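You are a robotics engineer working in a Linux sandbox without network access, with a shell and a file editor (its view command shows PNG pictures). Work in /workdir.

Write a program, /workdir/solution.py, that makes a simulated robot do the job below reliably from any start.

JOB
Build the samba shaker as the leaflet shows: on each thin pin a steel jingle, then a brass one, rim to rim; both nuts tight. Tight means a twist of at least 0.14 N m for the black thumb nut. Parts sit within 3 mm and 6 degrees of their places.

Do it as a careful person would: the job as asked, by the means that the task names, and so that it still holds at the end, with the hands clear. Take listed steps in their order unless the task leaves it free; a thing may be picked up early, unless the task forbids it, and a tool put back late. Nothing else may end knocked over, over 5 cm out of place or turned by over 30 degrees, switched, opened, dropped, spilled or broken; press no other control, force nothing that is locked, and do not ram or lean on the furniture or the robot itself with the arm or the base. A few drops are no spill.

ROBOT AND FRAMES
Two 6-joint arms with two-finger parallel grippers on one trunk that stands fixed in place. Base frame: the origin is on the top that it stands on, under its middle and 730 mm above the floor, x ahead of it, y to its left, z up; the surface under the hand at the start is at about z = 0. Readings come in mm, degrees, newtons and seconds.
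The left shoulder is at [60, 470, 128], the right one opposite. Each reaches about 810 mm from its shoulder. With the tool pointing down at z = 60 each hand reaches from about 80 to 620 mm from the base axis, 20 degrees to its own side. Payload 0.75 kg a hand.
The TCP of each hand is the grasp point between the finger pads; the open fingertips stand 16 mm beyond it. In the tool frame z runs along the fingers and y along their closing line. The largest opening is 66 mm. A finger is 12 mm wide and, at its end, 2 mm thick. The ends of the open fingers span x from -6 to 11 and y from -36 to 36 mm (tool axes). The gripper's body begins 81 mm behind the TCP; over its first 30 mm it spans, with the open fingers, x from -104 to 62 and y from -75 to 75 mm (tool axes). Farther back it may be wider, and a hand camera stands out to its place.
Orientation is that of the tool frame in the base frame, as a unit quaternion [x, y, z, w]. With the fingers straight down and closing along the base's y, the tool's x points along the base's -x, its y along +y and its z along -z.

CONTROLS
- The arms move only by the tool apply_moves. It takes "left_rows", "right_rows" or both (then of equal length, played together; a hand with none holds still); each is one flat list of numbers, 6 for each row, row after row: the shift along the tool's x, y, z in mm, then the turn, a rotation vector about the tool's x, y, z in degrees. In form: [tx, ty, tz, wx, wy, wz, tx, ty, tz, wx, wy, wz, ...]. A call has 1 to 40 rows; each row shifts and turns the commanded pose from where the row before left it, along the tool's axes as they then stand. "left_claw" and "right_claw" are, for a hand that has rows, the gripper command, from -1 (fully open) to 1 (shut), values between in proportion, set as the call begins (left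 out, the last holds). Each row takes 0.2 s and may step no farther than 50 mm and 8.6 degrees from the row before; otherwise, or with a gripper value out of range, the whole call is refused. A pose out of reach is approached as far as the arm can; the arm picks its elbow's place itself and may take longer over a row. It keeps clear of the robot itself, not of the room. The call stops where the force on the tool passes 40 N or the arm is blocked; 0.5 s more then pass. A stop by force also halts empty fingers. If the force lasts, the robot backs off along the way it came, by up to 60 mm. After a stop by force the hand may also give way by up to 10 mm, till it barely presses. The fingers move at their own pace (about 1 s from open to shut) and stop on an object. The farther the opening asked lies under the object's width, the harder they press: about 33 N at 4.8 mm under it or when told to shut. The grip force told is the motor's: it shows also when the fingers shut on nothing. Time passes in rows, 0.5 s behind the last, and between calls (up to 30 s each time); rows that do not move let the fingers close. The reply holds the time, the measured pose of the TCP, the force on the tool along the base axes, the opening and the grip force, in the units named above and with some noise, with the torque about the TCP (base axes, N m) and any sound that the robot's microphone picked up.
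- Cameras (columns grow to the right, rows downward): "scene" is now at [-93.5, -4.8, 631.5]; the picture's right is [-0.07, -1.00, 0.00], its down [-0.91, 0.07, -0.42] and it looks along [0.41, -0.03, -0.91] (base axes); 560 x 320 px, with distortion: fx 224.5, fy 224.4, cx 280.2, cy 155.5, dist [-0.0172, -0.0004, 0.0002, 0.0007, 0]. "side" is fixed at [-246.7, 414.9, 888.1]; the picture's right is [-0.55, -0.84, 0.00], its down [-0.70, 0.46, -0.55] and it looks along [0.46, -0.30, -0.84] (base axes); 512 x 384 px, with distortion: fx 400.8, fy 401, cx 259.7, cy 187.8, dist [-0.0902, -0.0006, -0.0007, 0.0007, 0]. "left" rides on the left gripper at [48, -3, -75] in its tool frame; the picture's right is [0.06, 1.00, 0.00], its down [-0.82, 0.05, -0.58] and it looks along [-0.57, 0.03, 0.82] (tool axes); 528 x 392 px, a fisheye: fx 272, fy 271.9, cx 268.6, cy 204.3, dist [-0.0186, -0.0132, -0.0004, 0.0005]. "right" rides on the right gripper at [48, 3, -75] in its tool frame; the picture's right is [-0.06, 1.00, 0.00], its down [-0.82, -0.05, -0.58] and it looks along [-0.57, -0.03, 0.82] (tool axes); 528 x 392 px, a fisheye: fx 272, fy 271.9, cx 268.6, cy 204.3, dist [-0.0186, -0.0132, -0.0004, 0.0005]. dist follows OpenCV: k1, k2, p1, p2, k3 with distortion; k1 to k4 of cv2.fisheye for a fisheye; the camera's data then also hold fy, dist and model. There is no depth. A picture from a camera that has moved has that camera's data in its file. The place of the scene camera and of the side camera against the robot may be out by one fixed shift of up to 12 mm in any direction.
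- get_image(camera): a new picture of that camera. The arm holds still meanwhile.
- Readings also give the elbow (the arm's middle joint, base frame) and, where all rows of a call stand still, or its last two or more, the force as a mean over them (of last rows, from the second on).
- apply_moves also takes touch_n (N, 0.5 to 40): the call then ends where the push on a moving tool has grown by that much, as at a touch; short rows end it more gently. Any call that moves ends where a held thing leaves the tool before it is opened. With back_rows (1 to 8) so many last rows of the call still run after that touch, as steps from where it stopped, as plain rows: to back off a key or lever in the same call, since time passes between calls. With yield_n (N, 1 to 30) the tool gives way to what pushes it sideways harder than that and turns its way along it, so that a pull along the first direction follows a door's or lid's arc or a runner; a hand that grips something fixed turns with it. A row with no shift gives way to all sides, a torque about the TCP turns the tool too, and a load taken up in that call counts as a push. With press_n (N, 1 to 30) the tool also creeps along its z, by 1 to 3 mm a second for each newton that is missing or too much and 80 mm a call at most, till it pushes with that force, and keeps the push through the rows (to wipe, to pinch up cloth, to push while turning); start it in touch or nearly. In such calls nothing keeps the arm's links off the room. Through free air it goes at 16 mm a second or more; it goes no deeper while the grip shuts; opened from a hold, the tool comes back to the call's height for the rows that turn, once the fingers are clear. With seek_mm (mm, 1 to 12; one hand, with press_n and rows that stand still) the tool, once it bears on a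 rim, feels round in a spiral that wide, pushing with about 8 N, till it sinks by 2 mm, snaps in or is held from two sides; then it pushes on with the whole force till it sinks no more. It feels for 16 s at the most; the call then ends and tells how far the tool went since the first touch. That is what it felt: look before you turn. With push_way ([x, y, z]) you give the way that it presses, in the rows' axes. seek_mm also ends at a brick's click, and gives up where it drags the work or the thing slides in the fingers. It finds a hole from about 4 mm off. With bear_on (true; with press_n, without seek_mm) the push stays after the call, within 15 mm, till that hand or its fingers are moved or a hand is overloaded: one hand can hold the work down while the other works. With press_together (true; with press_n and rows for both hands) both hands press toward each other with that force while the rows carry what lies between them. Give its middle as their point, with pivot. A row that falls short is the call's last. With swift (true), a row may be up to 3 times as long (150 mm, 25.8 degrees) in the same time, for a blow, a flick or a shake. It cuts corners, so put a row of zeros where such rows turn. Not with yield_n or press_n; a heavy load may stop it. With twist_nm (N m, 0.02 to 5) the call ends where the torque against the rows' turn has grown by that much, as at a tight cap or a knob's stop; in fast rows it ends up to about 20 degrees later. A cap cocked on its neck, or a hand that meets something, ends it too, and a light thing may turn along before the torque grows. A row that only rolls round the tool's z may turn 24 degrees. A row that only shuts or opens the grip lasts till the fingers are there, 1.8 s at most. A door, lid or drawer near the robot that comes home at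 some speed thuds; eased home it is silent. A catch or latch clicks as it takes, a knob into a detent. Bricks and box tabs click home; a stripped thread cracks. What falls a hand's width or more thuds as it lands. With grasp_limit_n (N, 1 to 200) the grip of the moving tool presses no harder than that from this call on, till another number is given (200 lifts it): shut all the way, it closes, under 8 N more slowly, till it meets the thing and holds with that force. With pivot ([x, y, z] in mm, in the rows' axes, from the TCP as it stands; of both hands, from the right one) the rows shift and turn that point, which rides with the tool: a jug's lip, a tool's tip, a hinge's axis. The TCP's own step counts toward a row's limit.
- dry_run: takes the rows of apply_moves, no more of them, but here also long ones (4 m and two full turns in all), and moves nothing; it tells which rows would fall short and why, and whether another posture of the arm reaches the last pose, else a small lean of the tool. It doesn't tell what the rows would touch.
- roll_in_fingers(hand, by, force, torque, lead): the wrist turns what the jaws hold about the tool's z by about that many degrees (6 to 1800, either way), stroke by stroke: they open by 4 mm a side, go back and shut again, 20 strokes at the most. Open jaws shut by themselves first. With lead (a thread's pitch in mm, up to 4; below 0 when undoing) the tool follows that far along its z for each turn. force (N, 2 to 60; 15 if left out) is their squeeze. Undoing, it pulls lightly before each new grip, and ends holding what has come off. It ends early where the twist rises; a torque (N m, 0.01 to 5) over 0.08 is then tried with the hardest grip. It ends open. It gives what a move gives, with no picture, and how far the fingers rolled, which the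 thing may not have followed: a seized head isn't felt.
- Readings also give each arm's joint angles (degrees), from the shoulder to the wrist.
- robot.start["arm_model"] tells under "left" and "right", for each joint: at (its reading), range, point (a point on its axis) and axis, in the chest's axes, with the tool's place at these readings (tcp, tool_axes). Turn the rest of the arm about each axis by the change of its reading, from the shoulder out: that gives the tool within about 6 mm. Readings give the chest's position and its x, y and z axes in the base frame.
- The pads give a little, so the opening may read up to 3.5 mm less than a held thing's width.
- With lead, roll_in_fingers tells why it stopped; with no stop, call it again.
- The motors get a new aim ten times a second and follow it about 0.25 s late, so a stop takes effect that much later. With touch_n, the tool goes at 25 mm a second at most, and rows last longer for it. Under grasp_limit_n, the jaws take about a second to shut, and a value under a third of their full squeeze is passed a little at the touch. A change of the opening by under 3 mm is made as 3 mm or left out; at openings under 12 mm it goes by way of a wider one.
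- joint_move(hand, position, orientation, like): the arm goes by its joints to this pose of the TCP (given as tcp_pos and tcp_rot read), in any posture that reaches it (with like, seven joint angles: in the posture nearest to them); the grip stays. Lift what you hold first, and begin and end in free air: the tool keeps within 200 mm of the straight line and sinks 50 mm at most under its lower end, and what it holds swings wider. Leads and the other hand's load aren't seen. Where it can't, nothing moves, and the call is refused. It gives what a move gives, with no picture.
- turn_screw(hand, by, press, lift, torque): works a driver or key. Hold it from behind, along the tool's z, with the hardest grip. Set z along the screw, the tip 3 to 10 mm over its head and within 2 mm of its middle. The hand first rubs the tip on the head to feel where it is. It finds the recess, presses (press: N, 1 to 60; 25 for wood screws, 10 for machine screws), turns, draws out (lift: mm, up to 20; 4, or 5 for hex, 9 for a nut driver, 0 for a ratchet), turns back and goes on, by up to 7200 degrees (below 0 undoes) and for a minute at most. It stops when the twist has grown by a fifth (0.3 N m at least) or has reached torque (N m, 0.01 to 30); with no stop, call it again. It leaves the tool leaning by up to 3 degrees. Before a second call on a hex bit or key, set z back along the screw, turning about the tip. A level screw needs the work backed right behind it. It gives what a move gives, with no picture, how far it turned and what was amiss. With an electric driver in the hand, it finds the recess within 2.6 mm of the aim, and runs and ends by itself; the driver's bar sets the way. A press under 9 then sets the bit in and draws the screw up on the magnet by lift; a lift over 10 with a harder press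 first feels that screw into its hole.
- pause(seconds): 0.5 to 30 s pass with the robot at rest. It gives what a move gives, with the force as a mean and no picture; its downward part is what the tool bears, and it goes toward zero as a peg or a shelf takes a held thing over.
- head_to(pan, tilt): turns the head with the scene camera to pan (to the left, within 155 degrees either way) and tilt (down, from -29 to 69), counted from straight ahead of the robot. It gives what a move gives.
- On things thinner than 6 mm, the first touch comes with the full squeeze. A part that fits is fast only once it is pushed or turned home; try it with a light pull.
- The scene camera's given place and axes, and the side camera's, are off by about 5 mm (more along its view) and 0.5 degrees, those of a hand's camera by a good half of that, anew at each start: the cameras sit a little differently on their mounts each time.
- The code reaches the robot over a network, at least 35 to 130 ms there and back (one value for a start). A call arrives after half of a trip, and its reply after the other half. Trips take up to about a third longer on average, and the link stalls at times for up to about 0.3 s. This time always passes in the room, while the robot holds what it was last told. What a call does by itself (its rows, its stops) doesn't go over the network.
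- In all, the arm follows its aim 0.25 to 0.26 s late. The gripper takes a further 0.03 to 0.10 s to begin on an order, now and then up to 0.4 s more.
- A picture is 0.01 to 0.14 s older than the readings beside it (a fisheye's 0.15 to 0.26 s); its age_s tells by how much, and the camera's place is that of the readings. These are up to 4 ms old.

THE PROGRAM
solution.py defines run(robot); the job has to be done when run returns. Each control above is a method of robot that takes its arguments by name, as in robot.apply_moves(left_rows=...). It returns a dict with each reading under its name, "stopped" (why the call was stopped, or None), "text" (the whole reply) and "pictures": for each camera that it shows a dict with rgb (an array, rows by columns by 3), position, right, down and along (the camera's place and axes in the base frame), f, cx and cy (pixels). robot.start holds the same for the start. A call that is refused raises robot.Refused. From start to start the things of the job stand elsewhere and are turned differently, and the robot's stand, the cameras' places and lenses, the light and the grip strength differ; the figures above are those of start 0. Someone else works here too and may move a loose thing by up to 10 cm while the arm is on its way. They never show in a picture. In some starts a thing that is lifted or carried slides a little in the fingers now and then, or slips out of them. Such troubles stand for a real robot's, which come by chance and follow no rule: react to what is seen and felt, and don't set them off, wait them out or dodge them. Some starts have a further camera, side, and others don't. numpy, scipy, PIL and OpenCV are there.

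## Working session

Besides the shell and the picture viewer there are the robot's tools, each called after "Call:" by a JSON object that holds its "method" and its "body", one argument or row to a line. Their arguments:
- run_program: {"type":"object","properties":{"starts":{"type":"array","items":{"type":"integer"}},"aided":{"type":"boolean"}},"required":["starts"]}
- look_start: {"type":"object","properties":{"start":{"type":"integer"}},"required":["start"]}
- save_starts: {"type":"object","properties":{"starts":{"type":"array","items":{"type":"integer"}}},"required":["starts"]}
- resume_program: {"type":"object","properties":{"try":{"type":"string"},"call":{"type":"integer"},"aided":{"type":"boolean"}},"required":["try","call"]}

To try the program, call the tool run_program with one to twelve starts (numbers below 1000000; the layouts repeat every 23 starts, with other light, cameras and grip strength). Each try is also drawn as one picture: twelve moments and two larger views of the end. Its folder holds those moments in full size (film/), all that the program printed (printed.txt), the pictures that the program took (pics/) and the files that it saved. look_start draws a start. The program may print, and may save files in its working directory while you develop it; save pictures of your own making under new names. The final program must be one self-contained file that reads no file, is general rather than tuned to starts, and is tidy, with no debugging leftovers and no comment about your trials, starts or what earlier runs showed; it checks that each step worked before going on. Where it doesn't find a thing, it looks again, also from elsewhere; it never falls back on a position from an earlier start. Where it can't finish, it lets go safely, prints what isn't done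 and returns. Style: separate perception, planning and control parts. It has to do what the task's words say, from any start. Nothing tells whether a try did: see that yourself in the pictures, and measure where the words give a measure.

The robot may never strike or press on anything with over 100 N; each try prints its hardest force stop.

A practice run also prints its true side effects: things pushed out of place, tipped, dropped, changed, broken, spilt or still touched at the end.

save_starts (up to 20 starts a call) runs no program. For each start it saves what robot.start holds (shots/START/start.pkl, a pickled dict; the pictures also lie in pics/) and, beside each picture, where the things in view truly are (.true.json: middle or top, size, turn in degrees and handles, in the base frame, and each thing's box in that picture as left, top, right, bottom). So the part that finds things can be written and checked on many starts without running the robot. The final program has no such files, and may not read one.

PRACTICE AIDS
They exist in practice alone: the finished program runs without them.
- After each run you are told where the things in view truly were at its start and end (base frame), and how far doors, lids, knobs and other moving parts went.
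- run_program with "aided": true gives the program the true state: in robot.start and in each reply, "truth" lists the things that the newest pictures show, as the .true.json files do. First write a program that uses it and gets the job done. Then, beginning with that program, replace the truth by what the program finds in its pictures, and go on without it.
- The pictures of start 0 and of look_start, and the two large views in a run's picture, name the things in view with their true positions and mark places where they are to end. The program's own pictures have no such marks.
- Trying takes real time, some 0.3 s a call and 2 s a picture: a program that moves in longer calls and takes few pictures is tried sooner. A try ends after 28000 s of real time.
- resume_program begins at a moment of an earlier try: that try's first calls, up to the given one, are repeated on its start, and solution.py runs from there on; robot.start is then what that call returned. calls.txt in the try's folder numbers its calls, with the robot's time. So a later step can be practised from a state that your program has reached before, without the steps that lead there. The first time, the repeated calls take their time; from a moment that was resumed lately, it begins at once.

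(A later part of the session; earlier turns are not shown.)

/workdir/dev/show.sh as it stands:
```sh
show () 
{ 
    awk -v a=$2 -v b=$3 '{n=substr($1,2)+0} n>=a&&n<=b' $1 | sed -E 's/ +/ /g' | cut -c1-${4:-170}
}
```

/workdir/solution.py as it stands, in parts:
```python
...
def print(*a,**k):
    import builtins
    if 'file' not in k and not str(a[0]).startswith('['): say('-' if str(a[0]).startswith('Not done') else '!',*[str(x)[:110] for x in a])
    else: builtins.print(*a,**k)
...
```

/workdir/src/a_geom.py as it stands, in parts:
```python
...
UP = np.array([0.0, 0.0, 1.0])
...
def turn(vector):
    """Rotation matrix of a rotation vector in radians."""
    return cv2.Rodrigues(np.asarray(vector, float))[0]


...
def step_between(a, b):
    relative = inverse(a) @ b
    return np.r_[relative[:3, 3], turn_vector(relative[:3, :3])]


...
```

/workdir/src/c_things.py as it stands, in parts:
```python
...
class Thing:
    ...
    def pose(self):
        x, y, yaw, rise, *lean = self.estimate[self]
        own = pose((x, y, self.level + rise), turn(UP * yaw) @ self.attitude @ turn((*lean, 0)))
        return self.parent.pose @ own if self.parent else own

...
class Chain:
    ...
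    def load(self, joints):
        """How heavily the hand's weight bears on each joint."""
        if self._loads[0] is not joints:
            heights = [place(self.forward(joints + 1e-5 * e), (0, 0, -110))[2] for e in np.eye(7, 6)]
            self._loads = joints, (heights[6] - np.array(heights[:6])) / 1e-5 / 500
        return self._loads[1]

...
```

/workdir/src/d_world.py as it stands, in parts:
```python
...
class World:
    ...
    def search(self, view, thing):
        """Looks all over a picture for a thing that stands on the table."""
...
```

```bash
cd /workdir; cat src/g_bench.py
```

```text
# ======================================================================================
# CONTROL: the single actions of the two arms at the table
# ======================================================================================


class Bench:
    """Looking round, and taking things up and putting them down."""

    def __init__(self, robot):
        self.robot, self.world = robot, World()
        self.arms = [Arm(robot, side, self.world.estimate) for side in ("left", "right")]
        self.active = list(self.arms)

    def room(self, without=None):
        return Room([t for t in self.world.things if t is not without])

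    def park(self, arm):
        if arm in self.active:
            heading = np.sign(arm.chain.shoulder[1]) * 0.6
            point = place(flat_pose(*arm.chain.shoulder[:2], heading), (225, 0, 260))
            arm.travel(self.room(), tool_pose(point, heading))
            self.active.remove(arm)

    def use(self, arm):
        """Clears the table for one arm."""
        for other in self.arms:
            if other is not arm:
                self.park(other)
        self.active = [arm]

    def fixed_view(self, camera):
        return self.world.fixed_view(camera, self.robot.get_image(camera=camera)["pictures"][camera])

    def overview(self):
        """Parks both arms and checks where everything is."""
        for arm in self.arms:
            self.park(arm)
        view = self.fixed_view("scene")
        self.world.survey(view)
        return view

    def look_from(self, arm, viewpoint):
        """A hand camera's view from as near a viewpoint as the arm safely gets."""
        self.use(arm)
        with contextlib.suppress(FellShort):
            arm.travel(self.room(), drawn_clear(arm.chain, self.room(), viewpoint))
        return self.look(arm)

    def other_views(self):
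        """Views of the table from ever new places."""
        if "side" in self.robot.start["pictures"]:
            yield self.fixed_view("side")
        for arm in self.arms:
            side = np.sign(arm.chain.shoulder[1])
            for bearing, span in ((0.2, 300), (-0.6, 400), (-1.1, 400), (-1.5, 330), (-2.0, 330), (0.9, 280)):
                point = place(flat_pose(*arm.chain.shoulder[:2], side * bearing), (span, 0, 240))
                yield self.look_from(arm, tool_pose(point, side * bearing, 0.15))

    def find(self, found):
        """Looks for missing things, also from elsewhere, until `found` says that it is enough."""
        if not found():
            self.overview()
        if not found():
            for view in self.other_views():
                self.world.find_missing(view)
                if found():
                    break
        return found()

    def examine(self, part, spot, least_merit=0.47):
        """Looks closely at a spot and tells whether a stray part is there."""
        arm = min(self.arms, key=lambda a: np.linalg.norm(spot[:3, 3] - a.chain.shoulder))
        arm.set_opening(66)
        views = [self.look_from(arm, viewpoint) for viewpoint in plan_viewpoints(arm.chain, spot)]
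        return self.world.identify(views, part, spot, self.room(), least_merit)

    def track_down(self, part):
        """Looks for a part that may lie anywhere and anyhow, first where it is likely, then from elsewhere.

        If it shows clearly nowhere, a faint likeness at the place where it was lost has to do."""
        tried = []
        for view in itertools.chain([self.overview()], self.other_views()):
            for spot in self.world.likely_spots(view, part):
                if all(np.linalg.norm((spot - other)[:2, 3]) > 25 for other in tried):
                    tried.append(spot)
                    if self.examine(part, spot):
                        return
        part.astray = self.examine(part, part.pose, 0.33)

    def calibrate(self):
        """Learns from views of the large things where the hands and the cameras truly are."""
        self.robot.head_to(pan=0, tilt=62)
        for arm in self.arms:
            inward = (arm.chain.shoulder - arm.tool[:3, 3]) * (1, 1, 0) * max(0, 1 - 330 / arm.span())
            arm.line(shifted(arm.tool, inward + UP * max(0, 260 - arm.tool[2, 3])), opening=66)
        scene, views = self.overview(), []
        if not self.find(lambda: self.world.frame.known):
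            raise Unfinished("the frame is nowhere to be seen")
        for arm in self.arms:
            near = min((place(self.world.frame.pose, (x, 0, 0)) for x in (-150, 150)),
                       key=lambda p: np.linalg.norm(p - arm.chain.shoulder))
            heading = outward(arm.chain, near)
            span = np.linalg.norm((near - arm.chain.shoulder)[:2])
            for more, height, roll, tilt in ((-20, 200, 0, 0), (20, 150, 1.3, 0), (60, 130, -1.3, 0), (90, 120, 0, 0.2)):
                point = place(flat_pose(*arm.chain.shoulder[:2], heading), (np.clip(span + more, 220, 520), 0, height))
                views.append((arm, self.look_from(arm, tool_pose(point, heading + roll, tilt))))
        self.world.estimate.doubt_all()
        self.world.refresh(scene)
        for index, (arm, view) in enumerate(views):
            arm.chain.arrive(view.joints)
            if index % 4 == 0:
                arm.eye.measure_fingers(view, arm.opening)
            self.world.refresh(view)

    def look(self, arm):
        """A hand camera's view, with the load and the large things in it measured."""
        view = arm.look()
        if arm.load is not None:
            kind = arm.load.kind
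            if not arm.grips(GRIPS[kind].width):
                raise Mishap(f"the {kind.name} has slipped out")
            fit, slid = arm.eye.measure_load(view, kind.shape, arm.first_hold, arm.opening)
            if fit.support > 0.6:
                arm.hold, arm.first_hold = fit.pose, fit.pose if slid else arm.first_hold
            elif fit.support < 0.25 and not arm.askew and view.camera()[2, 2] < -0.3:
                arm.askew = True
                raise Mishap(f"the {kind.name} sits askew in the fingers")
            view.riders.append((kind.shape, lambda: arm.chain.true_tool(view.joints) @ arm.hold))
        view.found = self.world.refresh(view)
        return view

    def check_frame(self, arm):
        view = self.look(arm)
        if not self.world.shows_frame(view):
            raise Mishap("the frame is not where it was")
        return view

    def sight(self, arm, part):
        """Measures a part from where the hand is; tells whether its place is borne out, None if it doesn't show.

        A small part that is far from where it was may have been knocked over, and counts as astray.
        One that has been found anew since a failed grasp is trusted to be there even if it is hard to make out."""
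        view, before = self.look(arm), part.pose
        found = self.world.measure(view, part)
        if not found and part.astray and len(part.failed_grasps) > 1:
            return None
        if not found and view.found.get(part.parent) is False:
            raise Mishap(f"the {part.parent.kind.name} is not where it was")
        shift = np.linalg.norm((part.pose - before)[:3, 3])
        if found is False or (shift > (4 if part.parent else 9) and not part.kind.period):
            if part.astray or not part.kind.period:
                part.lose(before)
            raise Mishap(f"the {part.kind.name} is not where it was")
        return shift < 2.5 if found else None

    def approach(self, transfer, part):
        """Brings the open fingers round a part."""
        arm, grip = transfer.arm, GRIPS[part.kind]

        def grasp():
            return grasp_pose(part.kind, part.pose, transfer.take_heading, transfer.tilt, part.floor)

        self.use(arm)
        arm.travel(self.room(), carry_pose(grasp()), opening=transfer.opening)
        sightings = [self.sight(arm, part)]
        while len(sightings) < 2 or (sightings[-1] is False and len(sightings) < 4):
            arm.line(backed_off(grasp(), part.top - place(grasp(), (4, 0, FINGERTIP))[2] + 8))
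            sightings.append(self.sight(arm, part))
        if set(sightings) == {None} and not part.astray:
            part.lose(part.pose)
            raise Mishap(f"the {part.kind.name} doesn't show")
        arm.line(backed_off(grasp(), 1), 6)
        arm.settle(grasp(), grip.tool_point, 0.8, 1.1, 0.02 if part.kind.period else 0.1)

    def pick(self, transfer, part):
        arm, grip = transfer.arm, GRIPS[part.kind]
        part.failed_grasps.append(transfer)
        self.approach(transfer, part)
        hold = inverse(arm.tool) @ part.pose
        hold[1, 3] -= place(hold, UP * grip.height)[1]
        arm.set_opening(0)
        if not arm.grips(grip.width):
            part.lose(part.pose)
            raise Mishap(f"the fingers have missed the {part.kind.name}")
        arm.load, arm.hold, arm.first_hold, part.held, part.known = part, hold, hold, True, False
        part.failed_grasps.clear()
        arm.rise()
        self.look(arm)

    def release(self, arm):
        """Lets go of a part, which counts as astray until it has been seen."""
        part, where = arm.load, arm.load_pose
        arm.set_opening(GRIPS[part.kind].width + 8)
        arm.load, arm.askew = None, False
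        part.lose(where)
        return part

    def put_down(self, arm, goal):
        """Lowers a held part to where a pose of the tool has it, or until it bears, and lets go."""
        where = goal @ arm.hold
        self.use(arm)
        arm.travel(self.room(), carry_pose(goal, arm.load.kind, arm.hold))
        self.look(arm)
        goal = where @ inverse(arm.hold)
        arm.poise(goal, 26 if arm.askew else 8)
        arm.dip(goal, arm.hold[:3, 3], 2, patience=2)
        self.release(arm)
        arm.rise()

    def set_down(self, arm):
        goal = plan_set_down(arm, self.room())
        if goal is None:
            raise Mishap(f"there is no room to put the {arm.load.kind.name} down")
        self.put_down(arm, goal)

    def recover(self):
        """After a mishap: lets go of all but a well held part, rises and looks at everything anew."""
        for arm in self.active:
            if arm.load is not None and not arm.grips(GRIPS[arm.load.kind].width):
                self.release(arm)
            if arm.load is None:
                arm.set_opening(min(66, max(arm.opening + 8, 32)))
            arm.rise()
        if self.world.frame.known:
            self.world.estimate.loosen(self.world.frame, (3, 3, 0.02))
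        self.overview()

    def withdraw(self):
        """Puts down or lets go of what the hands hold, and parks them."""
        for arm in self.arms:
            if arm.load is not None:
                self.set_down(arm)
        self.recover()


class Mounter:
    """Slips a held part over its pin, by light pecks."""

    AIMS = [(0, 0)] * 3 + [(1.2 * np.cos(a), 1.2 * np.sin(a)) for a in np.radians([0, 180, 60, 240, 120, 300])]
    PECKS_PER_APPROACH, YAW_TOLERANCE, ENTRY = 3, 0.1, 8.5

    def __init__(self, bench, transfer, seat):
        self.bench, self.transfer, self.seat = bench, transfer, seat
        self.arm, self.world, self.frame = transfer.arm, bench.world, bench.world.frame
        self.touch = seat.pin_top - seat.kind.mouth

    def above(self, height, along=0.0, aside=0.0):
        return held_pose(self.transfer, self.frame.pose @ flat_pose(self.seat.along + along, aside, z=height))

    @property
    def mouth(self):
        return place(self.arm.hold, UP * self.seat.kind.mouth)

    @property
    def gap(self):
        """How far the part is over its seat."""
        return self.arm.load_pose[2, 3] - self.seat.level

    def lookout(self):
        """A pose near the seat from which the whole frame shows."""
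        return plan_lookout(self.arm.chain, self.bench.room(), self.above(CLEAR_HEIGHT), self.frame.pose)

    def look_closely(self):
        view = self.bench.look(self.arm)
        if view.found[self.frame] is False and not self.world.shows_frame(view):
            raise Mishap("the frame is not where it was")

    def lower(self, aim):
        """Lowers the part through the top of its pin and, if it gets in, on to just over its seat."""
        arm, goal = self.arm, self.above(self.touch, *aim)
        arm.settle(goal, self.mouth, yaw=self.YAW_TOLERANCE)
        if arm.dip(goal, self.mouth, self.ENTRY, self.YAW_TOLERANCE) > self.ENTRY and self.gap > 4:
            arm.line(self.above(self.seat.level + 2.5), 6, free=False)

    def peck(self, aim):
        """Tries once to bring the part down to its seat and tells whether it is there."""
        self.arm.poise(self.above(self.touch), 7)
        self.arm.regain_step()
        self.look_closely()
        self.lower(aim)
        self.world.estimate.loosen(self.frame, (0.6, 0.6, 0.004))
        if self.gap < self.seat.near_enough + 2:
            self.bench.look(self.arm)
        return -4 < self.gap < self.seat.near_enough

    def mount(self):
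        """Returns the part, let go at its seat."""
        arm, bench = self.arm, self.bench
        bench.use(arm)
        for index, aim in enumerate(self.AIMS):
            if index % self.PECKS_PER_APPROACH == 0:
                arm.travel(bench.room(), self.lookout())
                self.bench.check_frame(self.arm)
                arm.travel(bench.room(), self.above(CLEAR_HEIGHT))
            if self.peck(aim):
                return bench.release(arm)
        arm.askew = True
        raise Mishap(f"the {self.seat} doesn't go on")

    def sits_well(self, part):
        """Looks, from several sides if need be, whether the part sits at its seat."""
        self.arm.rise()
        over = self.arm.tool
        for roll in (0, 0.8, -0.8):
            if roll:
                self.arm.travel(self.bench.room(), shifted(over @ flat_pose(0, 0, roll), UP * 10))
            if self.world.sits_well(self.bench.look(self.arm), part):
                return True
        return False


class RailMounter(Mounter):
    """The rail hides the frame from above and has seven holes to meet, so it is felt into place."""

    PECKS_PER_APPROACH, YAW_TOLERANCE = 1, 0.003

    def lookout(self):
        side = np.sign(place(inverse(self.frame.pose), self.arm.chain.shoulder)[1])
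        return self.above(CLEAR_HEIGHT, aside=50 * side)

    def look_closely(self):
        self.bench.look(self.arm)

    def lower(self, aim):
        super().lower(aim)
        before = np.inf
        while 5 < self.gap < before - 3:
            before = self.gap
            self.arm.seek(3)
            self.world.estimate.loosen(self.frame, (4, 4, 0.02))
        if self.gap < 5 and self.arm.in_step:
            self.arm.dip(self.above(self.seat.level), self.mouth, 5)


class NutDriver:
    """Screws a nut down with one hand while the other holds the frame by its far handle."""

    FIRM, TIGHT = 0.25, 0.18
    LAST_TURN, MOST_TURNS = np.radians(27), 11

    def __init__(self, bench, seat):
        self.bench, self.seat, self.nut = bench, seat, seat.part
        self.world, self.frame = bench.world, bench.world.frame
        self.arm = self.holder = None

    def handle(self, end):
        """The handle at the nut's end of the frame (1) or at the far one (-1)."""
        return self.frame.pose @ flat_pose(end * np.sign(self.seat.along) * HANDLE_MIDDLE, 0)

    def hold_frame(self, arm, end, tilt):
        grip, bench = GRIPS[FRAME], self.bench
        heading = best_grasp(arm.chain, bench.room(), FRAME, self.handle(end), tilt, grip.opening)[1]

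        def grasp():
            return grasp_pose(FRAME, self.handle(end), heading, tilt)

        bench.use(arm)
        arm.travel(bench.room(), carry_pose(grasp()), opening=grip.opening)
        bench.check_frame(arm)
        arm.line(shifted(grasp(), UP * 30))
        if bench.look(arm).found[self.frame] is False:
            arm.rise()
            bench.check_frame(arm)
            arm.line(shifted(grasp(), UP * 30))
        arm.line(shifted(grasp(), UP * 3), 10)
        arm.settle(grasp(), grip.tool_point, 0.8, 2.5)
        arm.set_opening(0)
        if not arm.grips(grip.width):
            raise Mishap("the fingers have missed the handle")
        self.world.estimate.loosen(self.frame, (1, 1, 0.006))

    def let_go(self, arm):
        arm.set_opening(GRIPS[FRAME].opening)
        arm.rise()
        self.world.estimate.loosen(self.frame, (1, 1, 0.006))

    def pull_closer(self):
        """Draws the frame lengthwise toward the arm that is to turn the nut."""
        arm = min(self.bench.arms, key=lambda a: np.linalg.norm(self.handle(1)[:3, 3] - a.chain.shoulder)
                  - np.linalg.norm(self.handle(-1)[:3, 3] - a.chain.shoulder))
        shift = unit((self.handle(1) - self.handle(-1))[:3, 3]) * 40
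        self.hold_frame(arm, 1, TILTS[-2])
        arm.line(shifted(arm.tool, shift), 4, free=False)
        self.frame.put(*(self.frame.pose[:3, 3] + shift)[:2], yaw_of(self.frame.pose), sigma=8)
        self.let_go(arm)
        self.bench.overview()

    def grasp(self, heading):
        return grasp_pose(NUT, pose(self.nut.pose[:3, 3]), heading, 0)

    def reach_nut(self, heading):
        arm, bench = self.arm, self.bench
        bench.active.append(arm)
        arm.travel(bench.room(), plan_lookout(arm.chain, bench.room(), carry_pose(self.grasp(heading)), self.frame.pose),
                   opening=GRIPS[NUT].opening)
        if self.world.inspect(bench.check_frame(arm), self.nut) is None:
            self.nut.lose(self.nut.pose)
            raise Mishap("the nut is not seen on its stud")
        arm.line(self.grasp(heading_of(arm.tool)), 8)

    def snug(self, friction):
        """Turns on by small steps until the nut is firm; returns the twist reached, in N m."""
        twists = [0.0]
        for _ in range(9):
            self.arm.roll(self.LAST_TURN / 9, 0.03)
            twists.append(self.arm.twist - friction)
            if np.mean(twists[-2:]) > self.FIRM:
                break
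        return max(np.convolve(twists, (0.5, 0.5)))

    def screw_down(self, first, last):
        """Turns the nut stroke by stroke between two headings and tells whether it got tight."""
        arm, frictions, turned = self.arm, [], 0.0
        natural = (first + last) / 2
        while turned < 2 * np.pi * self.MOST_TURNS:
            arm.roll(natural + wrapped(heading_of(arm.tool) - natural) - first)
            frictions.append(abs(arm.twist))
            self.world.estimate.loosen(self.frame, (1, 1, 0.004))
            self.bench.look(arm)
            arm.settle(self.grasp(first), GRIPS[NUT].tool_point, 1.2, 1.5, 0.1, 3)
            arm.set_opening(0)
            if not arm.grips(GRIPS[NUT].width):
                raise Mishap("the fingers have missed the nut")
            start, stroke = arm.joints, max(first - last - self.LAST_TURN, 0.5)
            stopped = arm.roll(stroke, 0.17, PITCH * stroke / (2 * np.pi), twist_nm=0.1)
            stroke = (arm.joints - start) @ arm.chain.roll
            turned += max(stroke, 1)
            tight = stopped and self.snug(np.mean(frictions)) > self.TIGHT
            self.nut.level = max(RAIL_TOP, self.nut.level - PITCH * stroke / (2 * np.pi))
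            arm.set_opening(GRIPS[NUT].width + 11)
            if tight:
                return True
        return False

    def tighten(self):
        """Tells whether the nut ends tight and down on the rail."""
        roles = plan_roles(self.bench.arms, self.bench.room(), self.nut.pose, self.handle(-1))
        if roles is None:
            self.pull_closer()
            return False
        self.arm, self.holder, tilt = roles
        self.hold_frame(self.holder, -1, tilt)
        first, last = plan_sweep(self.arm.chain, self.bench.room(self.nut), self.nut.pose)
        self.reach_nut((first + last) / 2)
        tight = self.screw_down(first, last)
        self.nut.level = RAIL_TOP
        self.arm.rise()
        self.let_go(self.holder)
        self.arm.travel(self.bench.room(), plan_lookout(
            self.arm.chain, self.bench.room(), carry_pose(self.grasp((first + last) / 2)), self.frame.pose))
        return self.world.sits_well(self.bench.look(self.arm), self.nut) and tight
```

```bash
cd /workdir; cat src/h_job.py; sed -n '/^class Chain/,$p' src/c_things.py
```

```text
# ======================================================================================
# THE JOB
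# ======================================================================================


class Seat:
    """A part's place on the frame."""

    def __init__(self, frame, kind, along, level):
        self.frame, self.kind, self.along, self.level = frame, kind, along, level
        self.pin_top = STUD_TOP if along in STUDS or kind is RAIL else PIN_TOP
        self.near_enough = {NUT: 1.8, RAIL: 4.5}.get(kind, 6.5)
        self.part, self.tight = None, kind is not NUT

    def __str__(self):
        return f"{self.kind.name} at {self.along:+.0f} mm along the frame"

    @property
    def pose(self):
        return self.frame.pose @ flat_pose(self.along, 0, z=self.level)

    @property
    def filled(self):
        return self.part is not None and self.part.parent is self.frame

    @property
    def done(self):
        return self.filled and self.tight

    def fits(self, part):
        """Whether a part that was found by itself lies in this seat."""
        shift = (part.pose - self.pose)[:3, 3]
        return np.hypot(*shift[:2]) < 3.5 and -7 < shift[2] < 3 and angle_between(part.pose[:3, 2], UP) < 12

    def take(self, part):
        part.put(self.along, 0, level=self.level, parent=self.frame, sigma=0.6)
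        self.part, part.astray = part, False


class Job:
    """The leaflet's steps in their order, each tried again after a mishap."""

    ATTEMPTS = 14

    def __init__(self, robot):
        self.bench = Bench(robot)
        self.world = self.bench.world
        steps = ((STEEL, THIN_PINS, BAR_TOP), (BRASS, THIN_PINS, BAR_TOP + STEEL.height),
                 (SPACER, (0.0,) + STUDS, BAR_TOP), (RAIL, (0.0,), RAIL_TOP - RAIL.height), (NUT, STUDS, THREAD_START))
        self.seats = [Seat(self.world.frame, kind, x, level) for kind, places, level in steps for x in places]
        self.transfer = None

    def spare(self, kind):
        return [t for t in self.world.things if t.kind is kind and t.parent is not self.world.frame]

    def gather(self, kind):
        """Makes sure that the whereabouts of all stray parts, and of one part of a kind at least, are known."""
        for _ in range(2):
            missing = [t for t in self.world.parts if t.kind is kind and not t.known]
            if not any(t.astray for t in missing) and not self.bench.find(lambda: self.spare(kind)):
                missing[0].lose(self.world.frame.pose)
            for part in self.world.parts:
                if part.astray and not part.known:
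                    self.bench.track_down(part)
            if self.spare(kind):
                return
        raise Unfinished(f"no {kind.name} is to be seen")

    def plan(self, seat):
        """The cheapest way to bring a part to a seat, or else a step nearer to it; the nearest stray goes first."""
        spare = sorted(self.spare(seat.kind), key=lambda t: np.linalg.norm((t.pose - seat.pose)[:3, 3]))
        groups = [[t] for t in spare if t.astray] + [[t for t in spare if not t.astray]]
        for group in filter(None, groups):
            planners = [TransferPlanner(self.bench.arms, self.bench.room(t), t, seat.pose) for t in group]
            for way in (TransferPlanner.mounting, TransferPlanner.relay, TransferPlanner.tipping):
                transfer, part = min(((way(p), p.part) for p in planners), key=lambda entry: entry[0].cost)
                if transfer.cost < np.inf:
                    return transfer, part
        raise Unfinished(f"no {seat.kind.name} can be brought to its place")

    def advance(self, seat):
        """Does the next thing that a seat needs."""
        bench, world = self.bench, self.world
        if not bench.find(lambda: world.frame.known):
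            raise Unfinished("the frame is nowhere to be seen")
        if seat.filled:
            seat.tight = NutDriver(bench, seat).tighten()
            return
        carrier = next((arm for arm in bench.arms if arm.load is not None), None)
        if carrier is None:
            self.gather(seat.kind)
            for part in filter(seat.fits, self.spare(seat.kind)):
                seat.take(part)
                return
            self.transfer, part = self.plan(seat)
            bench.pick(self.transfer, part)
        elif self.transfer is None or (carrier.askew and self.transfer.spot is None):
            bench.set_down(carrier)
            return
        if self.transfer.spot is not None:
            transfer, self.transfer = self.transfer, None
            bench.put_down(transfer.arm, held_pose(transfer, transfer.spot))
            return
        mounter = (RailMounter if seat.kind is RAIL else Mounter)(bench, self.transfer, seat)
        seat.take(mounter.mount())
        if not mounter.sits_well(seat.part):
            seat.part.lose(seat.pose)

    def persist(self, step, done):
        """Repeats a step, with a fresh start after each mishap; tells whether it got done."""
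        troubled = False
        for _ in range(self.ATTEMPTS):
            try:
                if troubled:
                    self.bench.recover()
                troubled = False
                step()
                if done():
                    return True
            except Mishap as mishap:
                print(f"Trying again: {mishap}")
                troubled = True
        return False

    def fill(self, seat):
        if not seat.done and not self.persist(lambda: self.advance(seat), lambda: seat.done):
            raise Unfinished(f"the {seat} could not be fitted")

    def assemble(self):
        for seat in self.seats:
            self.fill(seat)

    def build(self):
        try:
            if not self.persist(self.bench.calibrate, lambda: True):
                raise Unfinished("the hands can't look round")
            self.assemble()
        except Unfinished as trouble:
            print(f"Giving up: {trouble}")
        if not self.persist(self.bench.withdraw, lambda: True):
            print("The hands could not be withdrawn")
        for seat in (s for s in self.seats if not s.done):
            print(f"Not done: the {seat}")


def run(robot):
    Job(robot).build()
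class Chain:
    """The kinematics of one arm, as its readings have them and as they truly are."""

    JOINTS = [0, 1, 3, 4, 5, 6]
    WRIST, LEAST_BEND = 200.0, 0.15
    DRIFT = np.r_[0.45, 0.45, 0.45, np.radians([0.1, 0.1, 0.1])]

    def __init__(self, estimate, start, side):
        model, chest = start["arm_model"][side], np.array(start["chest position"]) * UP
        self.estimate = estimate
        self.rest, self.limits = (np.radians(model[name])[self.JOINTS] for name in ("at", "range"))
        self.limits[4, 0] = self.LEAST_BEND
        self.points = np.array(model["point"])[self.JOINTS] + chest
        self.axes = unit(np.array(model["axis"])[self.JOINTS])
        self.tool = pose(model["tcp"] + chest, nearest_rotation(np.array(model["tool_axes"]).T))
        self.shoulder, self.roll = self.points[1], np.eye(6)[5] * np.sign(self.axes[5] @ self.tool[:3, 2])
        self.keys = [(side, name) for name in ("offsets", "sag", "stand", "drift")]
        sigmas = (np.radians([0.6, 1.5, 1.5, 2.2, 2.2, 4]), np.radians([0.7, 0.7, 0.7, 0.7]),
                  np.r_[3, 3, 3, np.radians([0.5, 0.5, 0])], self.DRIFT)
        for key, sigma in zip(self.keys, sigmas):
            estimate.reset(key, 0, sigma)
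        self._seen_at, self._loads = self.rest, (None, None)

    def forward(self, joints):
        frame = np.eye(4)
        for axis, point, angle in zip(self.axes, self.points, joints - self.rest):
            rotation = turn(axis * angle)
            frame = frame @ pose(point - rotation @ point, rotation)
        return frame @ self.tool

    def jacobian(self, joints):
        """The step of the tool, in its own axes, for a turn of each joint."""
        base = self.forward(joints)
        return np.array([step_between(base, self.forward(joints + 1e-5 * e)) for e in np.eye(6)]).T / 1e-5

    def solve(self, goal, joints, forward=None):
        """Joint angles near the given ones that put the tool at a goal."""
        for _ in range(30):
            miss = step_between((forward or self.forward)(joints), goal)
            change = np.linalg.lstsq(self.jacobian(joints), miss, rcond=None)[0]
            joints = joints + change / max(1, abs(change).max() / 0.3)
            if abs(change).max() < 2e-4:
                break
        return joints

    def reconcile(self, tool, joints):
        """The joint angles that agree best with the tool's reading and with their own coarse ones."""
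        weights = np.array([20, 20, 20, 900, 900, 900])
        slopes = np.vstack([self.jacobian(joints) * weights[:, None], 1400 * np.eye(6)])
        misses = np.r_[step_between(self.forward(joints), tool) * weights, np.zeros(6)]
        return joints + np.linalg.lstsq(slopes, misses, rcond=None)[0]

    def aim_point(self, joints, point, goal):
        """Joint angles, with elbow and forearm kept, that put a tool's point at its place in a goal pose."""
        joints, used, weights = joints.copy(), [0, 1, 4, 5], np.array([1, 1, 1, 25, 25, 300])
        for _ in range(2):
            tool, jacobian = self.true_tool(joints), self.jacobian(joints)
            spins = tool[:3, :3] @ jacobian[3:]
            slopes = np.vstack([tool[:3, :3] @ jacobian[:3] + np.cross(spins.T, tool[:3, :3] @ point).T, spins])
            miss = np.r_[place(goal, point) - place(tool, point), turn_vector(goal[:3, :3] @ tool[:3, :3].T)]
            joints[used] += np.linalg.lstsq(slopes[:, used] * weights[:, None], miss * weights, rcond=None)[0]
        return joints

    def posture(self, tool):
        """The joint angles, elbow up, at which the tool truly has a pose."""
        x, y, _ = place(tool, (0, 0, -self.WRIST)) - self.shoulder
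        seed = np.array([self.axes[0, 2] * np.arctan2(y, x), 0.2, 1.5, 0, 1.4, 0])
        return wrapped(self.solve(tool, seed, self.true_tool))

    def attains(self, joints, tool, margin=0.0):
        """Whether joint angles truly give a pose and keep a margin from their limits."""
        inside = (joints > self.limits[:, 0] + margin) & (joints < self.limits[:, 1] - margin)
        return inside.all() and np.linalg.norm(step_between(self.true_tool(joints), tool)) < 1

    def true_tool(self, joints):
        offsets, sag, stand, drift = (self.estimate[key] for key in self.keys)
        bent = joints + offsets + np.r_[0, sag, 0] * self.load(joints)
        foot = pose(self.shoulder * (1, 1, 0))
        return stepped(stepped(foot, stand) @ inverse(foot) @ self.forward(bent), drift)

    def load(self, joints):
        """How heavily the hand's weight bears on each joint."""
        if self._loads[0] is not joints:
            heights = [place(self.forward(joints + 1e-5 * e), (0, 0, -110))[2] for e in np.eye(7, 6)]
            self._loads = joints, (heights[6] - np.array(heights[:6])) / 1e-5 / 500
        return self._loads[1]

    def arrive(self, joints):
        """Notes that the arm is looked at in a new posture, where its small errors differ."""
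        way = np.linalg.norm((joints - self._seen_at) * (1, 1, 1, 1, 1, 0.3))
        self.estimate.fade(self.keys[3], np.exp(-0.05 - way / 0.8), self.DRIFT)
        self._seen_at = joints
```

```bash
cd /workdir; . dev/show.sh; show runs/028_start119/log.txt 596 622 330
```

```text
[596] roll 3 False at 122 M 0.26 F [-2.5 -1. -1.1]
[596] snug 0.21 friction 0.06 level 52.1
[597] opening 33 -> 33.2
[600] opening 48 -> 47.6
[604] look right z 100 fra 0.99 [ 1.5 -0.1 -0.2] | rai 0.75 [-1.2 -0.1 0.2]
[604] inspect 1.00 [-0.5 0.2 -0.2]
[604] PLAN t=870 thumb nut at +135 mm along the frame cost 8.4 right tilt 25 from [ 202.4 -480.3 0. ] head 120 330 to [281.1 93.9 57.4] 
[609] look right z 102 peg 0.95 
[609] measure thu 1.00 [ 0.5 -0.2 0.2]
[610] REACH ["ut of reach, approached as far as the arm can: row 3 (row 3: the arm would meet the robot's body; short by 6.0 mm and 0.0 degrees)"]
[610] ! Trying again: the right arm has fallen short of its aim
[611] opening 48.0 -> 48.0
[615] overview missing []
[615] PLAN t=899 thumb nut at +135 mm along the frame cost 14.3 right tilt 25 from [ 202.8 -480.7 0. ] head 120 330 to [282.9 94.4 57.4] 
[618] look right z 102 peg 0.95 
[618] measure thu 1.00 [0.2 0.1 0.4]
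[619] REACH ["ut of reach, approached as far as the arm can: row 3 (row 3: the arm would meet the robot's body; short by 9.0 mm and 0.0 degrees)"]
[619] ! Trying again: the right arm has fallen short of its aim
[620] opening 48.0 -> 48.0
```

```bash
cd /workdir; cat src/a_geom.py | sed -n 1,93p; cat dev/build.sh; grep -h "meet the robot" runs/*/log.txt | wc -l; grep -l "meet the robot" runs/*/log.txt; grep -h "REACH" runs/*/log.txt | sed 's/.*(row [0-9]*: //; s/;.*//' | sort | uniq -c
```

```text
import contextlib
import itertools

import cv2
import numpy as np
from scipy.spatial.transform import Rotation

# ======================================================================================
# GEOMETRY: poses are 4 x 4 matrices, lengths are in mm
# ======================================================================================

UP = np.array([0.0, 0.0, 1.0])


def pose(position=(0, 0, 0), rotation=np.eye(3)):
    result = np.eye(4)
    result[:3, :3], result[:3, 3] = rotation, position
    return result


def turn(vector):
    """Rotation matrix of a rotation vector in radians."""
    return cv2.Rodrigues(np.asarray(vector, float))[0]


def turn_vector(rotation):
    return Rotation.from_matrix(rotation).as_rotvec()


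def flat_pose(x, y, yaw=0.0, z=0.0):
    return pose((x, y, z), turn(UP * yaw))


def yaw_of(frame):
    return float(np.arctan2(frame[1, 0], frame[0, 0]))


def inverse(frame):
    return pose(-frame[:3, :3].T @ frame[:3, 3], frame[:3, :3].T)


def place(frame, points):
    """Points given in a frame, expressed in that frame's parent."""
    return np.asarray(points, float) @ frame[:3, :3].T + frame[:3, 3]


def shifted(frame, shift):
    return pose(frame[:3, 3] + shift, frame[:3, :3])


def stepped(frame, step):
    """The frame after a shift and a turn (six numbers) in its own axes."""
    return frame @ pose(step[:3], turn(step[3:]))


def step_between(a, b):
    relative = inverse(a) @ b
    return np.r_[relative[:3, 3], turn_vector(relative[:3, :3])]


def unit(vectors):
    vectors = np.asarray(vectors, float)
    return vectors / (np.linalg.norm(vectors, axis=-1, keepdims=True) + 1e-12)


def wrapped(angle, period=2 * np.pi):
    return (angle + period / 2) % period - period / 2


def angle_between(a, b):
    return float(np.degrees(np.arccos(np.clip(unit(a) @ unit(b), -1, 1))))


def turn_onto(a, b):
    """The least rotation that takes one direction to another."""
    return turn(unit(np.cross(a, b)) * np.radians(angle_between(a, b)))


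def leaning(bearing, lean):
    """The rotation that tips the upright by an angle toward a bearing and leaves its y axis level."""
    return turn(UP * bearing) @ turn((0, lean, 0))


def leeway(attitude, aside, rise, lean, yaw):
    """Covariance of a step in the axes of a body, from sigmas that count level and upright."""
    axes = np.kron(np.eye(2), attitude)
    return axes.T @ np.diag(np.square((aside, aside, rise, lean, lean, yaw))) @ axes


def nearest_rotation(matrix):
    u, _, vt = np.linalg.svd(matrix)
    return u @ vt

#!/bin/bash
cd /workdir; cat src/[a-z]_*.py > solution.py; for f in "$@"; do cat dev/$f.py >> solution.py; done; python3 -m py_compile solution.py && wc -l solution.py
47
runs/024_start0/log.txt
runs/024_start10/log.txt
runs/026_start12/log.txt
runs/026_start3/log.txt
runs/028_start115/log.txt
runs/028_start117/log.txt
runs/028_start119/log.txt
     47 the arm would meet the robot's body
```

```bash
cd /workdir; . dev/show.sh; show runs/028_start115/log.txt 545 562 260; echo; show runs/028_start117/log.txt 510 556 260
```

```text
[547] look left z 105 rai 0.65 [-0.3 0.8 0.8]
[547] measure thu 1.00 [-6. 0.6 0.6]
[550] look left z 44 fra 0.93 [-0. 0. -0.] | rai!!! 0.10 [ 2.4 0.6 -0.9] | spa 0.84 [1.3 0.5 0.5]
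[550] measure thu 1.00 [ 0.3 -0.4 0.2]
[551] REACH ["ut of reach, approached as far as the arm can: row 4 (row 4: the arm would meet the robot's body; short by 5.0 mm and 0.0 degrees)"]
[551] ! Trying again: the left arm has fallen short of its aim
[552] opening 47.4 -> 47.4
[557] overview missing []
[557] PLAN t=822 thumb nut at +135 mm along the frame cost 23.2 left tilt 25 from [65.7 41.4 0. ] head 165 195 to [150.7 163.5 57.4] 
[560] look left z 102 rai 0.94 [-1.2 0. 0. ]
[560] measure thu 1.00 [ 0.4 -0.7 0.5]

[510] look right z 105 peg 0.72 | peg 0.94 | rai 0.99 [-0. 0. -0.2] | fra 0.79 [-0.1 0.1 0. ] | spa 0.59 [ 0.3 -0.3 -0.2] | spa 0.83 [-0. -0.2 -0.2]
[510] inspect 0.83 [-0. -0.4 -0.8]
[510] PLAN t=715 spacer at +135 mm along the frame cost 10.3 left tilt 25 from [107.9 337.6 0. ] head 165 195 to [214.4 88.1 12. ] 
[514] look left z 102 
[514] measure spa 1.00 [-0.5 0.9 -0.4]
[517] look left z 54 
[517] measure spa 1.00 [-0.8 0.1 -0.8]
[518] REACH ["ut of reach, approached as far as the arm can: row 4 (row 4: the arm would meet the robot's body; short by 5.0 mm and 0.0 degrees)"]
[518] ! Trying again: the left arm has fallen short of its aim
[519] opening 42.0 -> 42.2
[523] overview missing []
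[523] PLAN t=747 spacer at +135 mm along the frame cost 16.7 left tilt 25 from [107.8 338. 0. ] head 165 195 to [214.7 88.2 12. ] 
[526] look left z 103 
[526] measure spa 1.00 [-0.5 -0.1 -0.2]
[529] look left z 54 
[529] measure spa 1.00 [-0.7 0.6 -0.6]
[530] REACH ["ut of reach, approached as far as the arm can: row 4 (row 4: the arm would meet the robot's body; short by 5.0 mm and 0.0 degrees)"]
[530] ! Trying again: the left arm has fallen short of its aim
[531] opening 42.0 -> 42.2
[535] overview missing []
[535] PLAN t=772 spacer at +135 mm along the frame cost 34.7 left tilt 25 from [107.8 338. 0. ] head 165 195 to [214.8 88.2 12. ] 
[538] look left z 101 
[538] measure spa 0.95 [-0.2 0. -0.3]
[541] look left z 55 
[541] measure spa 1.00 [-0.5 0.1 -0.6]
[542] REACH ["ut of reach, approached as far as the arm can: row 2 (row 2: the arm would meet the robot's body; short by 5.0 mm and 0.0 degrees)"]
[542] ! Trying again: the left arm has fallen short of its aim
[543] opening 42.0 -> 42.2
[547] overview missing []
[547] PLAN t=798 spacer at +135 mm along the frame cost 35.6 left tilt 0 from [107.8 338. 0. ] head 285 195 to [214.8 88.1 12. ] 
[550] look left z 102 fra 0.80 [-0.4 1.4 -1.3] | spa 0.62 [-0.1 0.5 -1.5]
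[550] measure spa 0.85 [-0.4 -0.2 -0.1]
[553] look left z 54 fra 0.79 [-0.1 0.1 0.5]
[553] measure spa 1.00 [ 0.4 0.3 -0.7]
[556] settle True 2 [-0.7 -0.3 -0.1] rot [0.2 0.3 0.4]
```

```bash
cd /workdir; cp solution.py dev/solution_028.py; grep -n "ROBOT_FEET" src/*.py | head; sed -n '/^ROBOT_FEET/,+4p' src/c_things.py
cat src/a_geom.py > solution.py; cat >> solution.py <<'EOF'

import re, pickle
TOOL_DOWN = np.diag([-1.0, 1.0, -1.0])
def tool_pose(point, heading, tilt=0.0, tool_point=(0, 0, 0)):
    rotation = turn(UP * heading) @ turn((0, -tilt, 0)) @ TOOL_DOWN
    return pose(point - rotation @ tool_point, rotation)

def run(robot):
    r = robot.start
    cur = pose(r["right_tcp_pos"], Rotation.from_quat(r["right_tcp_rot"]).as_matrix())
    out = []
    def rows_of(tools):
        rows = []
        for a, b in zip(tools, tools[1:]):
            s = step_between(a, b)
            rows += [float(v) for v in np.r_[s[:3], np.degrees(s[3:])]]
        return rows
    first = True
    for bearing in (0, 70):
        for z in (12, 60):
            for tilt in (0, 25):
                for rel in (-150, -120, -90, -45, 0, 45, 90, 120, 150):
                    b = np.radians(bearing)
                    d = np.array([np.cos(b), np.sin(b), 0])
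                    tools = [tool_pose(np.array([60, -470, z]) + d * s, b + np.radians(rel), np.radians(tilt)) for s in np.arange(230, 40, -5)]
                    mid = tool_pose(np.array([60, -470, 150]) + d * 300, b + np.radians(rel) / 2, 0)
                    try:
                        rep = robot.dry_run(right_rows=rows_of([cur, mid] + tools))
                    except robot.Refused as e:
                        print("refused", e); continue
                    if first:
                        print({k: v for k, v in rep.items() if k != "pictures"}); first = False
                    print(bearing, z, tilt, rel, rep["text"][:400].replace("\n", " "))
                    out.append((bearing, z, tilt, rel, rep["text"]))
    pickle.dump(out, open("probe.pkl", "wb"))
EOF
```

```text
src/c_things.py:62:ROBOT_FEET = [Shape(lathe((48, 0), (53, 58)), "black")] + [
src/d_world.py:137:        for foot in ROBOT_FEET:
src/e_plan.py:75:    ROBOT = ([foot.vertices for foot in ROBOT_FEET] + [np.vstack([lathe((28, 0)), lathe((28, 560)) - (170, 0, 0)])]
ROBOT_FEET = [Shape(lathe((48, 0), (53, 58)), "black")] + [
    Shape(lathe((112, 0), (112, 15)) + (60, y, 0), "black") for y in (-470, 470)]


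def finger_shapes(opening, whole):
```

Call:
{"method": "run_program", "body": {
  "starts": [4]
}}

```text
start 4: the program ran to its end; ended at 4 s after 72 calls; force stops 0; side effects: none; picture: runs/029_start4/film.png
truly, at the start (base frame, mm): green shaker frame middle [293.0, -42.0, 32.0], turned 93.0 degrees; steel jingle middle [401.0, 258.0, 28.0], turned -100.0 degrees; steel jingle middle [478.0, 245.0, 28.0], turned -100.0 degrees; steel jingle middle [388.0, 181.0, 28.0], turned -100.0 degrees; steel jingle middle [465.0, 168.0, 28.0], turned -100.0 degrees; brass jingle middle [424.0, -317.0, 23.0], turned -78.0 degrees; brass jingle middle [500.0, -301.0, 23.0], turned -78.0 degrees; brass jingle middle [440.0, -394.0, 23.0], turned -78.0 degrees; brass jingle middle [516.0, -377.0, 23.0], turned -78.0 degrees; red spacer middle [162.0, 197.0, 15.0], turned 122.0 degrees; red spacer middle [209.0, 94.0, 15.0], turned 107.0 degrees; red spacer middle [486.0, -182.0, 15.0], turned 71.0 degrees; yellow top rail middle [390.0, -43.0, 5.0], turned -79.0 degrees; black thumb nut middle [267.0, -365.0, 10.0], turned 34.0 degrees; black thumb nut middle [206.0, -481.0, 10.0], turned -88.0 degrees; jingle peg board middle [433.0, 213.0, 16.0], turned -100.0 degrees
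truly, at the end (base frame, mm): green shaker frame middle [293.0, -42.0, 32.0], turned 93.0 degrees; steel jingle middle [401.0, 258.0, 28.0], turned -100.0 degrees; steel jingle middle [478.0, 245.0, 28.0], turned -100.0 degrees; steel jingle middle [388.0, 181.0, 28.0], turned -100.0 degrees; steel jingle middle [465.0, 168.0, 28.0], turned -100.0 degrees; brass jingle middle [424.0, -317.0, 23.0], turned -78.0 degrees; brass jingle middle [500.0, -301.0, 23.0], turned -78.0 degrees; brass jingle middle [440.0, -394.0, 23.0], turned -78.0 degrees; brass jingle middle [516.0, -377.0, 23.0], turned -78.0 degrees; red spacer middle [162.0, 197.0, 15.0], turned 122.0 degrees; red spacer middle [209.0, 94.0, 15.0], turned 107.0 degrees; red spacer middle [486.0, -182.0, 15.0], turned 71.0 degrees; yellow top rail middle [390.0, -43.0, 5.0], turned -79.0 degrees; black thumb nut middle [267.0, -365.0, 10.0], turned 34.0 degrees; black thumb nut middle [206.0, -481.0, 10.0], turned -88.0 degrees; jingle peg board middle [433.0, 213.0, 16.0], turned -100.0 degrees
28, 29, 30, 31, 32, 33, 34, 35, 36, 37, 38, 39 (row 20: the arm would meet the robot's body; short by 4.0 mm and 0.0 degrees; no clear posture reaches the last pose from here)
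70 60 25 -150 right hand would fall short: row 23, 24, 25, 26, 27, 28, 29, 30, 31, 32, 33, 34, 35, 36, 37, 38, 39 (row 23: the arm would meet the robot's body; short by 4.0 mm and 0.0 degrees; no clear posture reaches the last pose from here)
70 60 25 -120 right hand would fall short: row 20, 21, 22, 23, 24, 25, 26, 27, 28, 29, 30, 31, 32, 33, 34, 35, 36, 37, 38, 39 (row 20: the arm would meet the robot's body; short by 6.0 mm and 0.0 degrees; no clear posture reaches the last pose from here)
70 60 25 -90 right hand would fall short: row 18, 19, 20, 21, 22, 23, 24, 25, 26, 27, 28, 29, 30, 31, 32, 33, 34, 35, 36, 37, 38, 39 (row 18: the arm would meet the robot's body; short by 8.0 mm and 0.0 degrees; no clear posture reaches the last pose from here)
70 60 25 -45 right hand would fall short: row 16, 17, 18, 19, 20, 21, 22, 23, 24, 25, 26, 27, 28, 29, 30, 31, 32, 33, 34, 35, 36, 37, 38, 39 (row 16: the arm would meet the robot's body; short by 7.0 mm and 0.0 degrees; no clear posture reaches the last pose from here)
70 60 25 0 right hand would fall short: row 19, 20, 21, 22, 23, 24, 25, 26, 27, 28, 29, 30, 31, 32, 33, 34, 35, 36, 37, 38, 39 (row 19: the arm would meet the robot's body; short by 4.0 mm and 0.0 degrees; no clear posture reaches the last pose from here)
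70 60 25 45 right hand would fall short: row 16, 17, 18, 19, 20, 21, 22, 23, 24, 25, 26, 27, 28, 29, 30, 31, 32, 33, 34, 35, 36, 37, 38, 39 (row 16: the arm would meet the robot's body; short by 7.0 mm and 0.0 degrees; no clear posture reaches the last pose from here)
70 60 25 90 right hand would fall short: row 17, 18, 19, 20, 21, 22, 23, 24, 25, 26, 27, 28, 29, 30, 31, 32, 33, 34, 35, 36, 37, 38, 39 (row 17: the arm would meet the robot's body; short by 7.0 mm and 0.0 degrees; no clear posture reaches the last pose from here)
70 60 25 120 right hand would fall short: row 19, 20, 21, 22, 23, 24, 25, 26, 27, 28, 29, 30, 31, 32, 33, 34, 35, 36, 37, 38, 39 (row 19: the arm would meet the robot's body; short by 7.0 mm and 0.0 degrees; no clear posture reaches the last pose from here)
70 60 25 150 right hand would fall short: row 22, 23, 24, 25, 26, 27, 28, 29, 30, 31, 32, 33, 34, 35, 36, 37, 38, 39 (row 22: the arm would meet the robot's body; short by 4.0 mm and 0.0 degrees; no clear posture reaches the last pose from here)
```

```bash
cd /workdir; dev/build.sh; head -c 900 runs/029_start4/printed.txt; echo; python3 - <<'EOF'
import pickle,re,glob
f=glob.glob('runs/029_start4/**/probe.pkl',recursive=True)[0]
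for b,z,t,rel,text in pickle.load(open(f,'rb')):
    m=re.search(r"\(row (\d+): ([^;]*);.*?short by ([\d.]+) mm and ([\d.]+)",text)
    if m:
        row=int(m.group(1)); print(b,z,t,rel,'r=',230-5*(row-2)+float(m.group(3)),m.group(2)[:40],m.group(4))
    else: print(b,z,t,rel,text[:100])
EOF
```

```text
2207 solution.py
{'stopped': None, 'text': "right hand would fall short: row 18, 19, 20, 21, 22, 23, 24, 25, 26, 27, 28, 29, 30, 31, 32, 33, 34, 35, 36, 37, 38, 39 (row 18: the arm would meet the robot's body; short by 7.0 mm and 0.0 degrees; no clear posture reaches the last pose from here)", 'right hand would fall short': "row 18, 19, 20, 21, 22, 23, 24, 25, 26, 27, 28, 29, 30, 31, 32, 33, 34, 35, 36, 37, 38, 39 (row 18: the arm would meet the robot's body; short by 7.0 mm and 0.0 degrees; no clear posture reaches the last pose from here)"}
0 12 0 -150 right hand would fall short: row 18, 19, 20, 21, 22, 23, 24, 25, 26, 27, 28, 29, 30, 31, 32, 33, 34, 35, 36, 37, 38, 39 (row 18: the arm would meet the robot's body; short by 7.0 mm and 0.0 degrees; no clear posture reaches the last pose from here)
0 12 0 -120 right hand would fall short: row 15, 16, 17, 18, 19, 20, 21, 22, 23, 24, 25, 26, 27, 28, 29, 30
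0 12 0 -150 r= 157.0 the arm would meet the robot's body 0.0
0 12 0 -120 r= 169.0 the arm would meet the robot's body 0.0
0 12 0 -90 r= 183.0 the arm would meet the robot's body 0.0
0 12 0 -45 r= 170.0 the arm would meet the robot's body 0.0
0 12 0 0 r= 159.0 the arm would meet the robot's body 0.0
0 12 0 45 r= 168.0 the arm would meet the robot's body 0.0
0 12 0 90 r= 181.0 the arm would meet the robot's body 0.0
0 12 0 120 r= 182.0 the arm would meet the robot's body 0.0
0 12 0 150 r= 160.0 the arm would meet the robot's body 0.0
0 12 25 -150 r= 134.0 the arm would meet the robot's body 0.0
0 12 25 -120 r= 160.0 the arm would meet the robot's body 0.0
0 12 25 -90 r= 181.0 the arm would meet the robot's body 0.0
0 12 25 -45 r= 196.0 the arm would meet the robot's body 0.0
0 12 25 0 r= 197.0 the arm would meet the robot's body 0.0
0 12 25 45 r= 194.0 the arm would meet the robot's body 0.0
0 12 25 90 r= 184.0 the arm would meet the robot's body 0.0
0 12 25 120 r= 162.0 the arm would meet the robot's body 0.0
0 12 25 150 r= 137.0 the arm would meet the robot's body 0.0
0 60 0 -150 r= 144.0 the arm would meet the robot's body 0.0
0 60 0 -120 r= 158.0 the arm would meet the robot's body 0.0
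0 60 0 -90 r= 161.0 the arm would meet the robot's body 0.0
0 60 0 -45 r= 157.0 the arm would meet the robot's body 0.0
0 60 0 0 r= 125.0 the arm would meet the robot's body 0.0
0 60 0 45 r= 154.0 the arm would meet the robot's body 0.0
0 60 0 90 r= 161.0 the arm would meet the robot's body 0.0
0 60 0 120 r= 161.0 the arm would meet the robot's body 0.0
0 60 0 150 r= 149.0 the arm would meet the robot's body 0.0
0 60 25 -150 r= 134.0 the arm would meet the robot's body 0.0
0 60 25 -120 r= 152.0 the arm would meet the robot's body 0.0
0 60 25 -90 r= 163.0 the arm would meet the robot's body 0.0
0 60 25 -45 r= 173.0 the arm would meet the robot's body 0.0
0 60 25 0 r= 149.0 the arm would meet the robot's body 0.0
0 60 25 45 r= 168.0 the arm would meet the robot's body 0.0
0 60 25 90 r= 166.0 the arm would meet the robot's body 0.0
0 60 25 120 r= 155.0 the arm would meet the robot's body 0.0
0 60 25 150 r= 137.0 the arm would meet the robot's body 0.0
70 12 0 -150 r= 152.0 the arm would meet the robot's body 0.0
70 12 0 -120 r= 172.0 the arm would meet the robot's body 0.0
70 12 0 -90 r= 173.0 the arm would meet the robot's body 0.0
70 12 0 -45 r= 167.0 the arm would meet the robot's body 0.0
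70 12 0 0 r= 156.0 the arm would meet the robot's body 0.0
70 12 0 45 r= 163.0 the arm would meet the robot's body 0.0
70 12 0 90 r= 174.0 the arm would meet the robot's body 0.0
70 12 0 120 r= 169.0 the arm would meet the robot's body 0.0
70 12 0 150 r= 158.0 the arm would meet the robot's body 0.0
70 12 25 -150 r= 129.0 the arm would meet the robot's body 0.0
70 12 25 -120 r= 154.0 the arm would meet the robot's body 0.0
70 12 25 -90 r= 175.0 the arm would meet the robot's body 0.0
70 12 25 -45 r= 193.0 the arm would meet the robot's body 0.0
70 12 25 0 r= 195.0 the arm would meet the robot's body 0.0
70 12 25 45 r= 187.0 the arm would meet the robot's body 0.0
70 12 25 90 r= 181.0 the arm would meet the robot's body 0.0
70 12 25 120 r= 159.0 the arm would meet the robot's body 0.0
70 12 25 150 r= 134.0 the arm would meet the robot's body 0.0
70 60 0 -150 r= 142.0 the arm would meet the robot's body 0.0
70 60 0 -120 r= 152.0 the arm would meet the robot's body 0.0
70 60 0 -90 r= 158.0 the arm would meet the robot's body 0.0
70 60 0 -45 r= 153.0 the arm would meet the robot's body 0.0
70 60 0 0 r= 121.0 the arm would meet the robot's body 0.0
70 60 0 45 r= 149.0 the arm would meet the robot's body 0.0
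70 60 0 90 r= 158.0 the arm would meet the robot's body 0.0
70 60 0 120 r= 157.0 the arm would meet the robot's body 0.0
70 60 0 150 r= 144.0 the arm would meet the robot's body 0.0
70 60 25 -150 r= 129.0 the arm would meet the robot's body 0.0
70 60 25 -120 r= 146.0 the arm would meet the robot's body 0.0
70 60 25 -90 r= 158.0 the arm would meet the robot's body 0.0
70 60 25 -45 r= 167.0 the arm would meet the robot's body 0.0
70 60 25 0 r= 149.0 the arm would meet the robot's body 0.0
70 60 25 45 r= 167.0 the arm would meet the robot's body 0.0
70 60 25 90 r= 162.0 the arm would meet the robot's body 0.0
70 60 25 120 r= 152.0 the arm would meet the robot's body 0.0
70 60 25 150 r= 134.0 the arm would meet the robot's body 0.0
```

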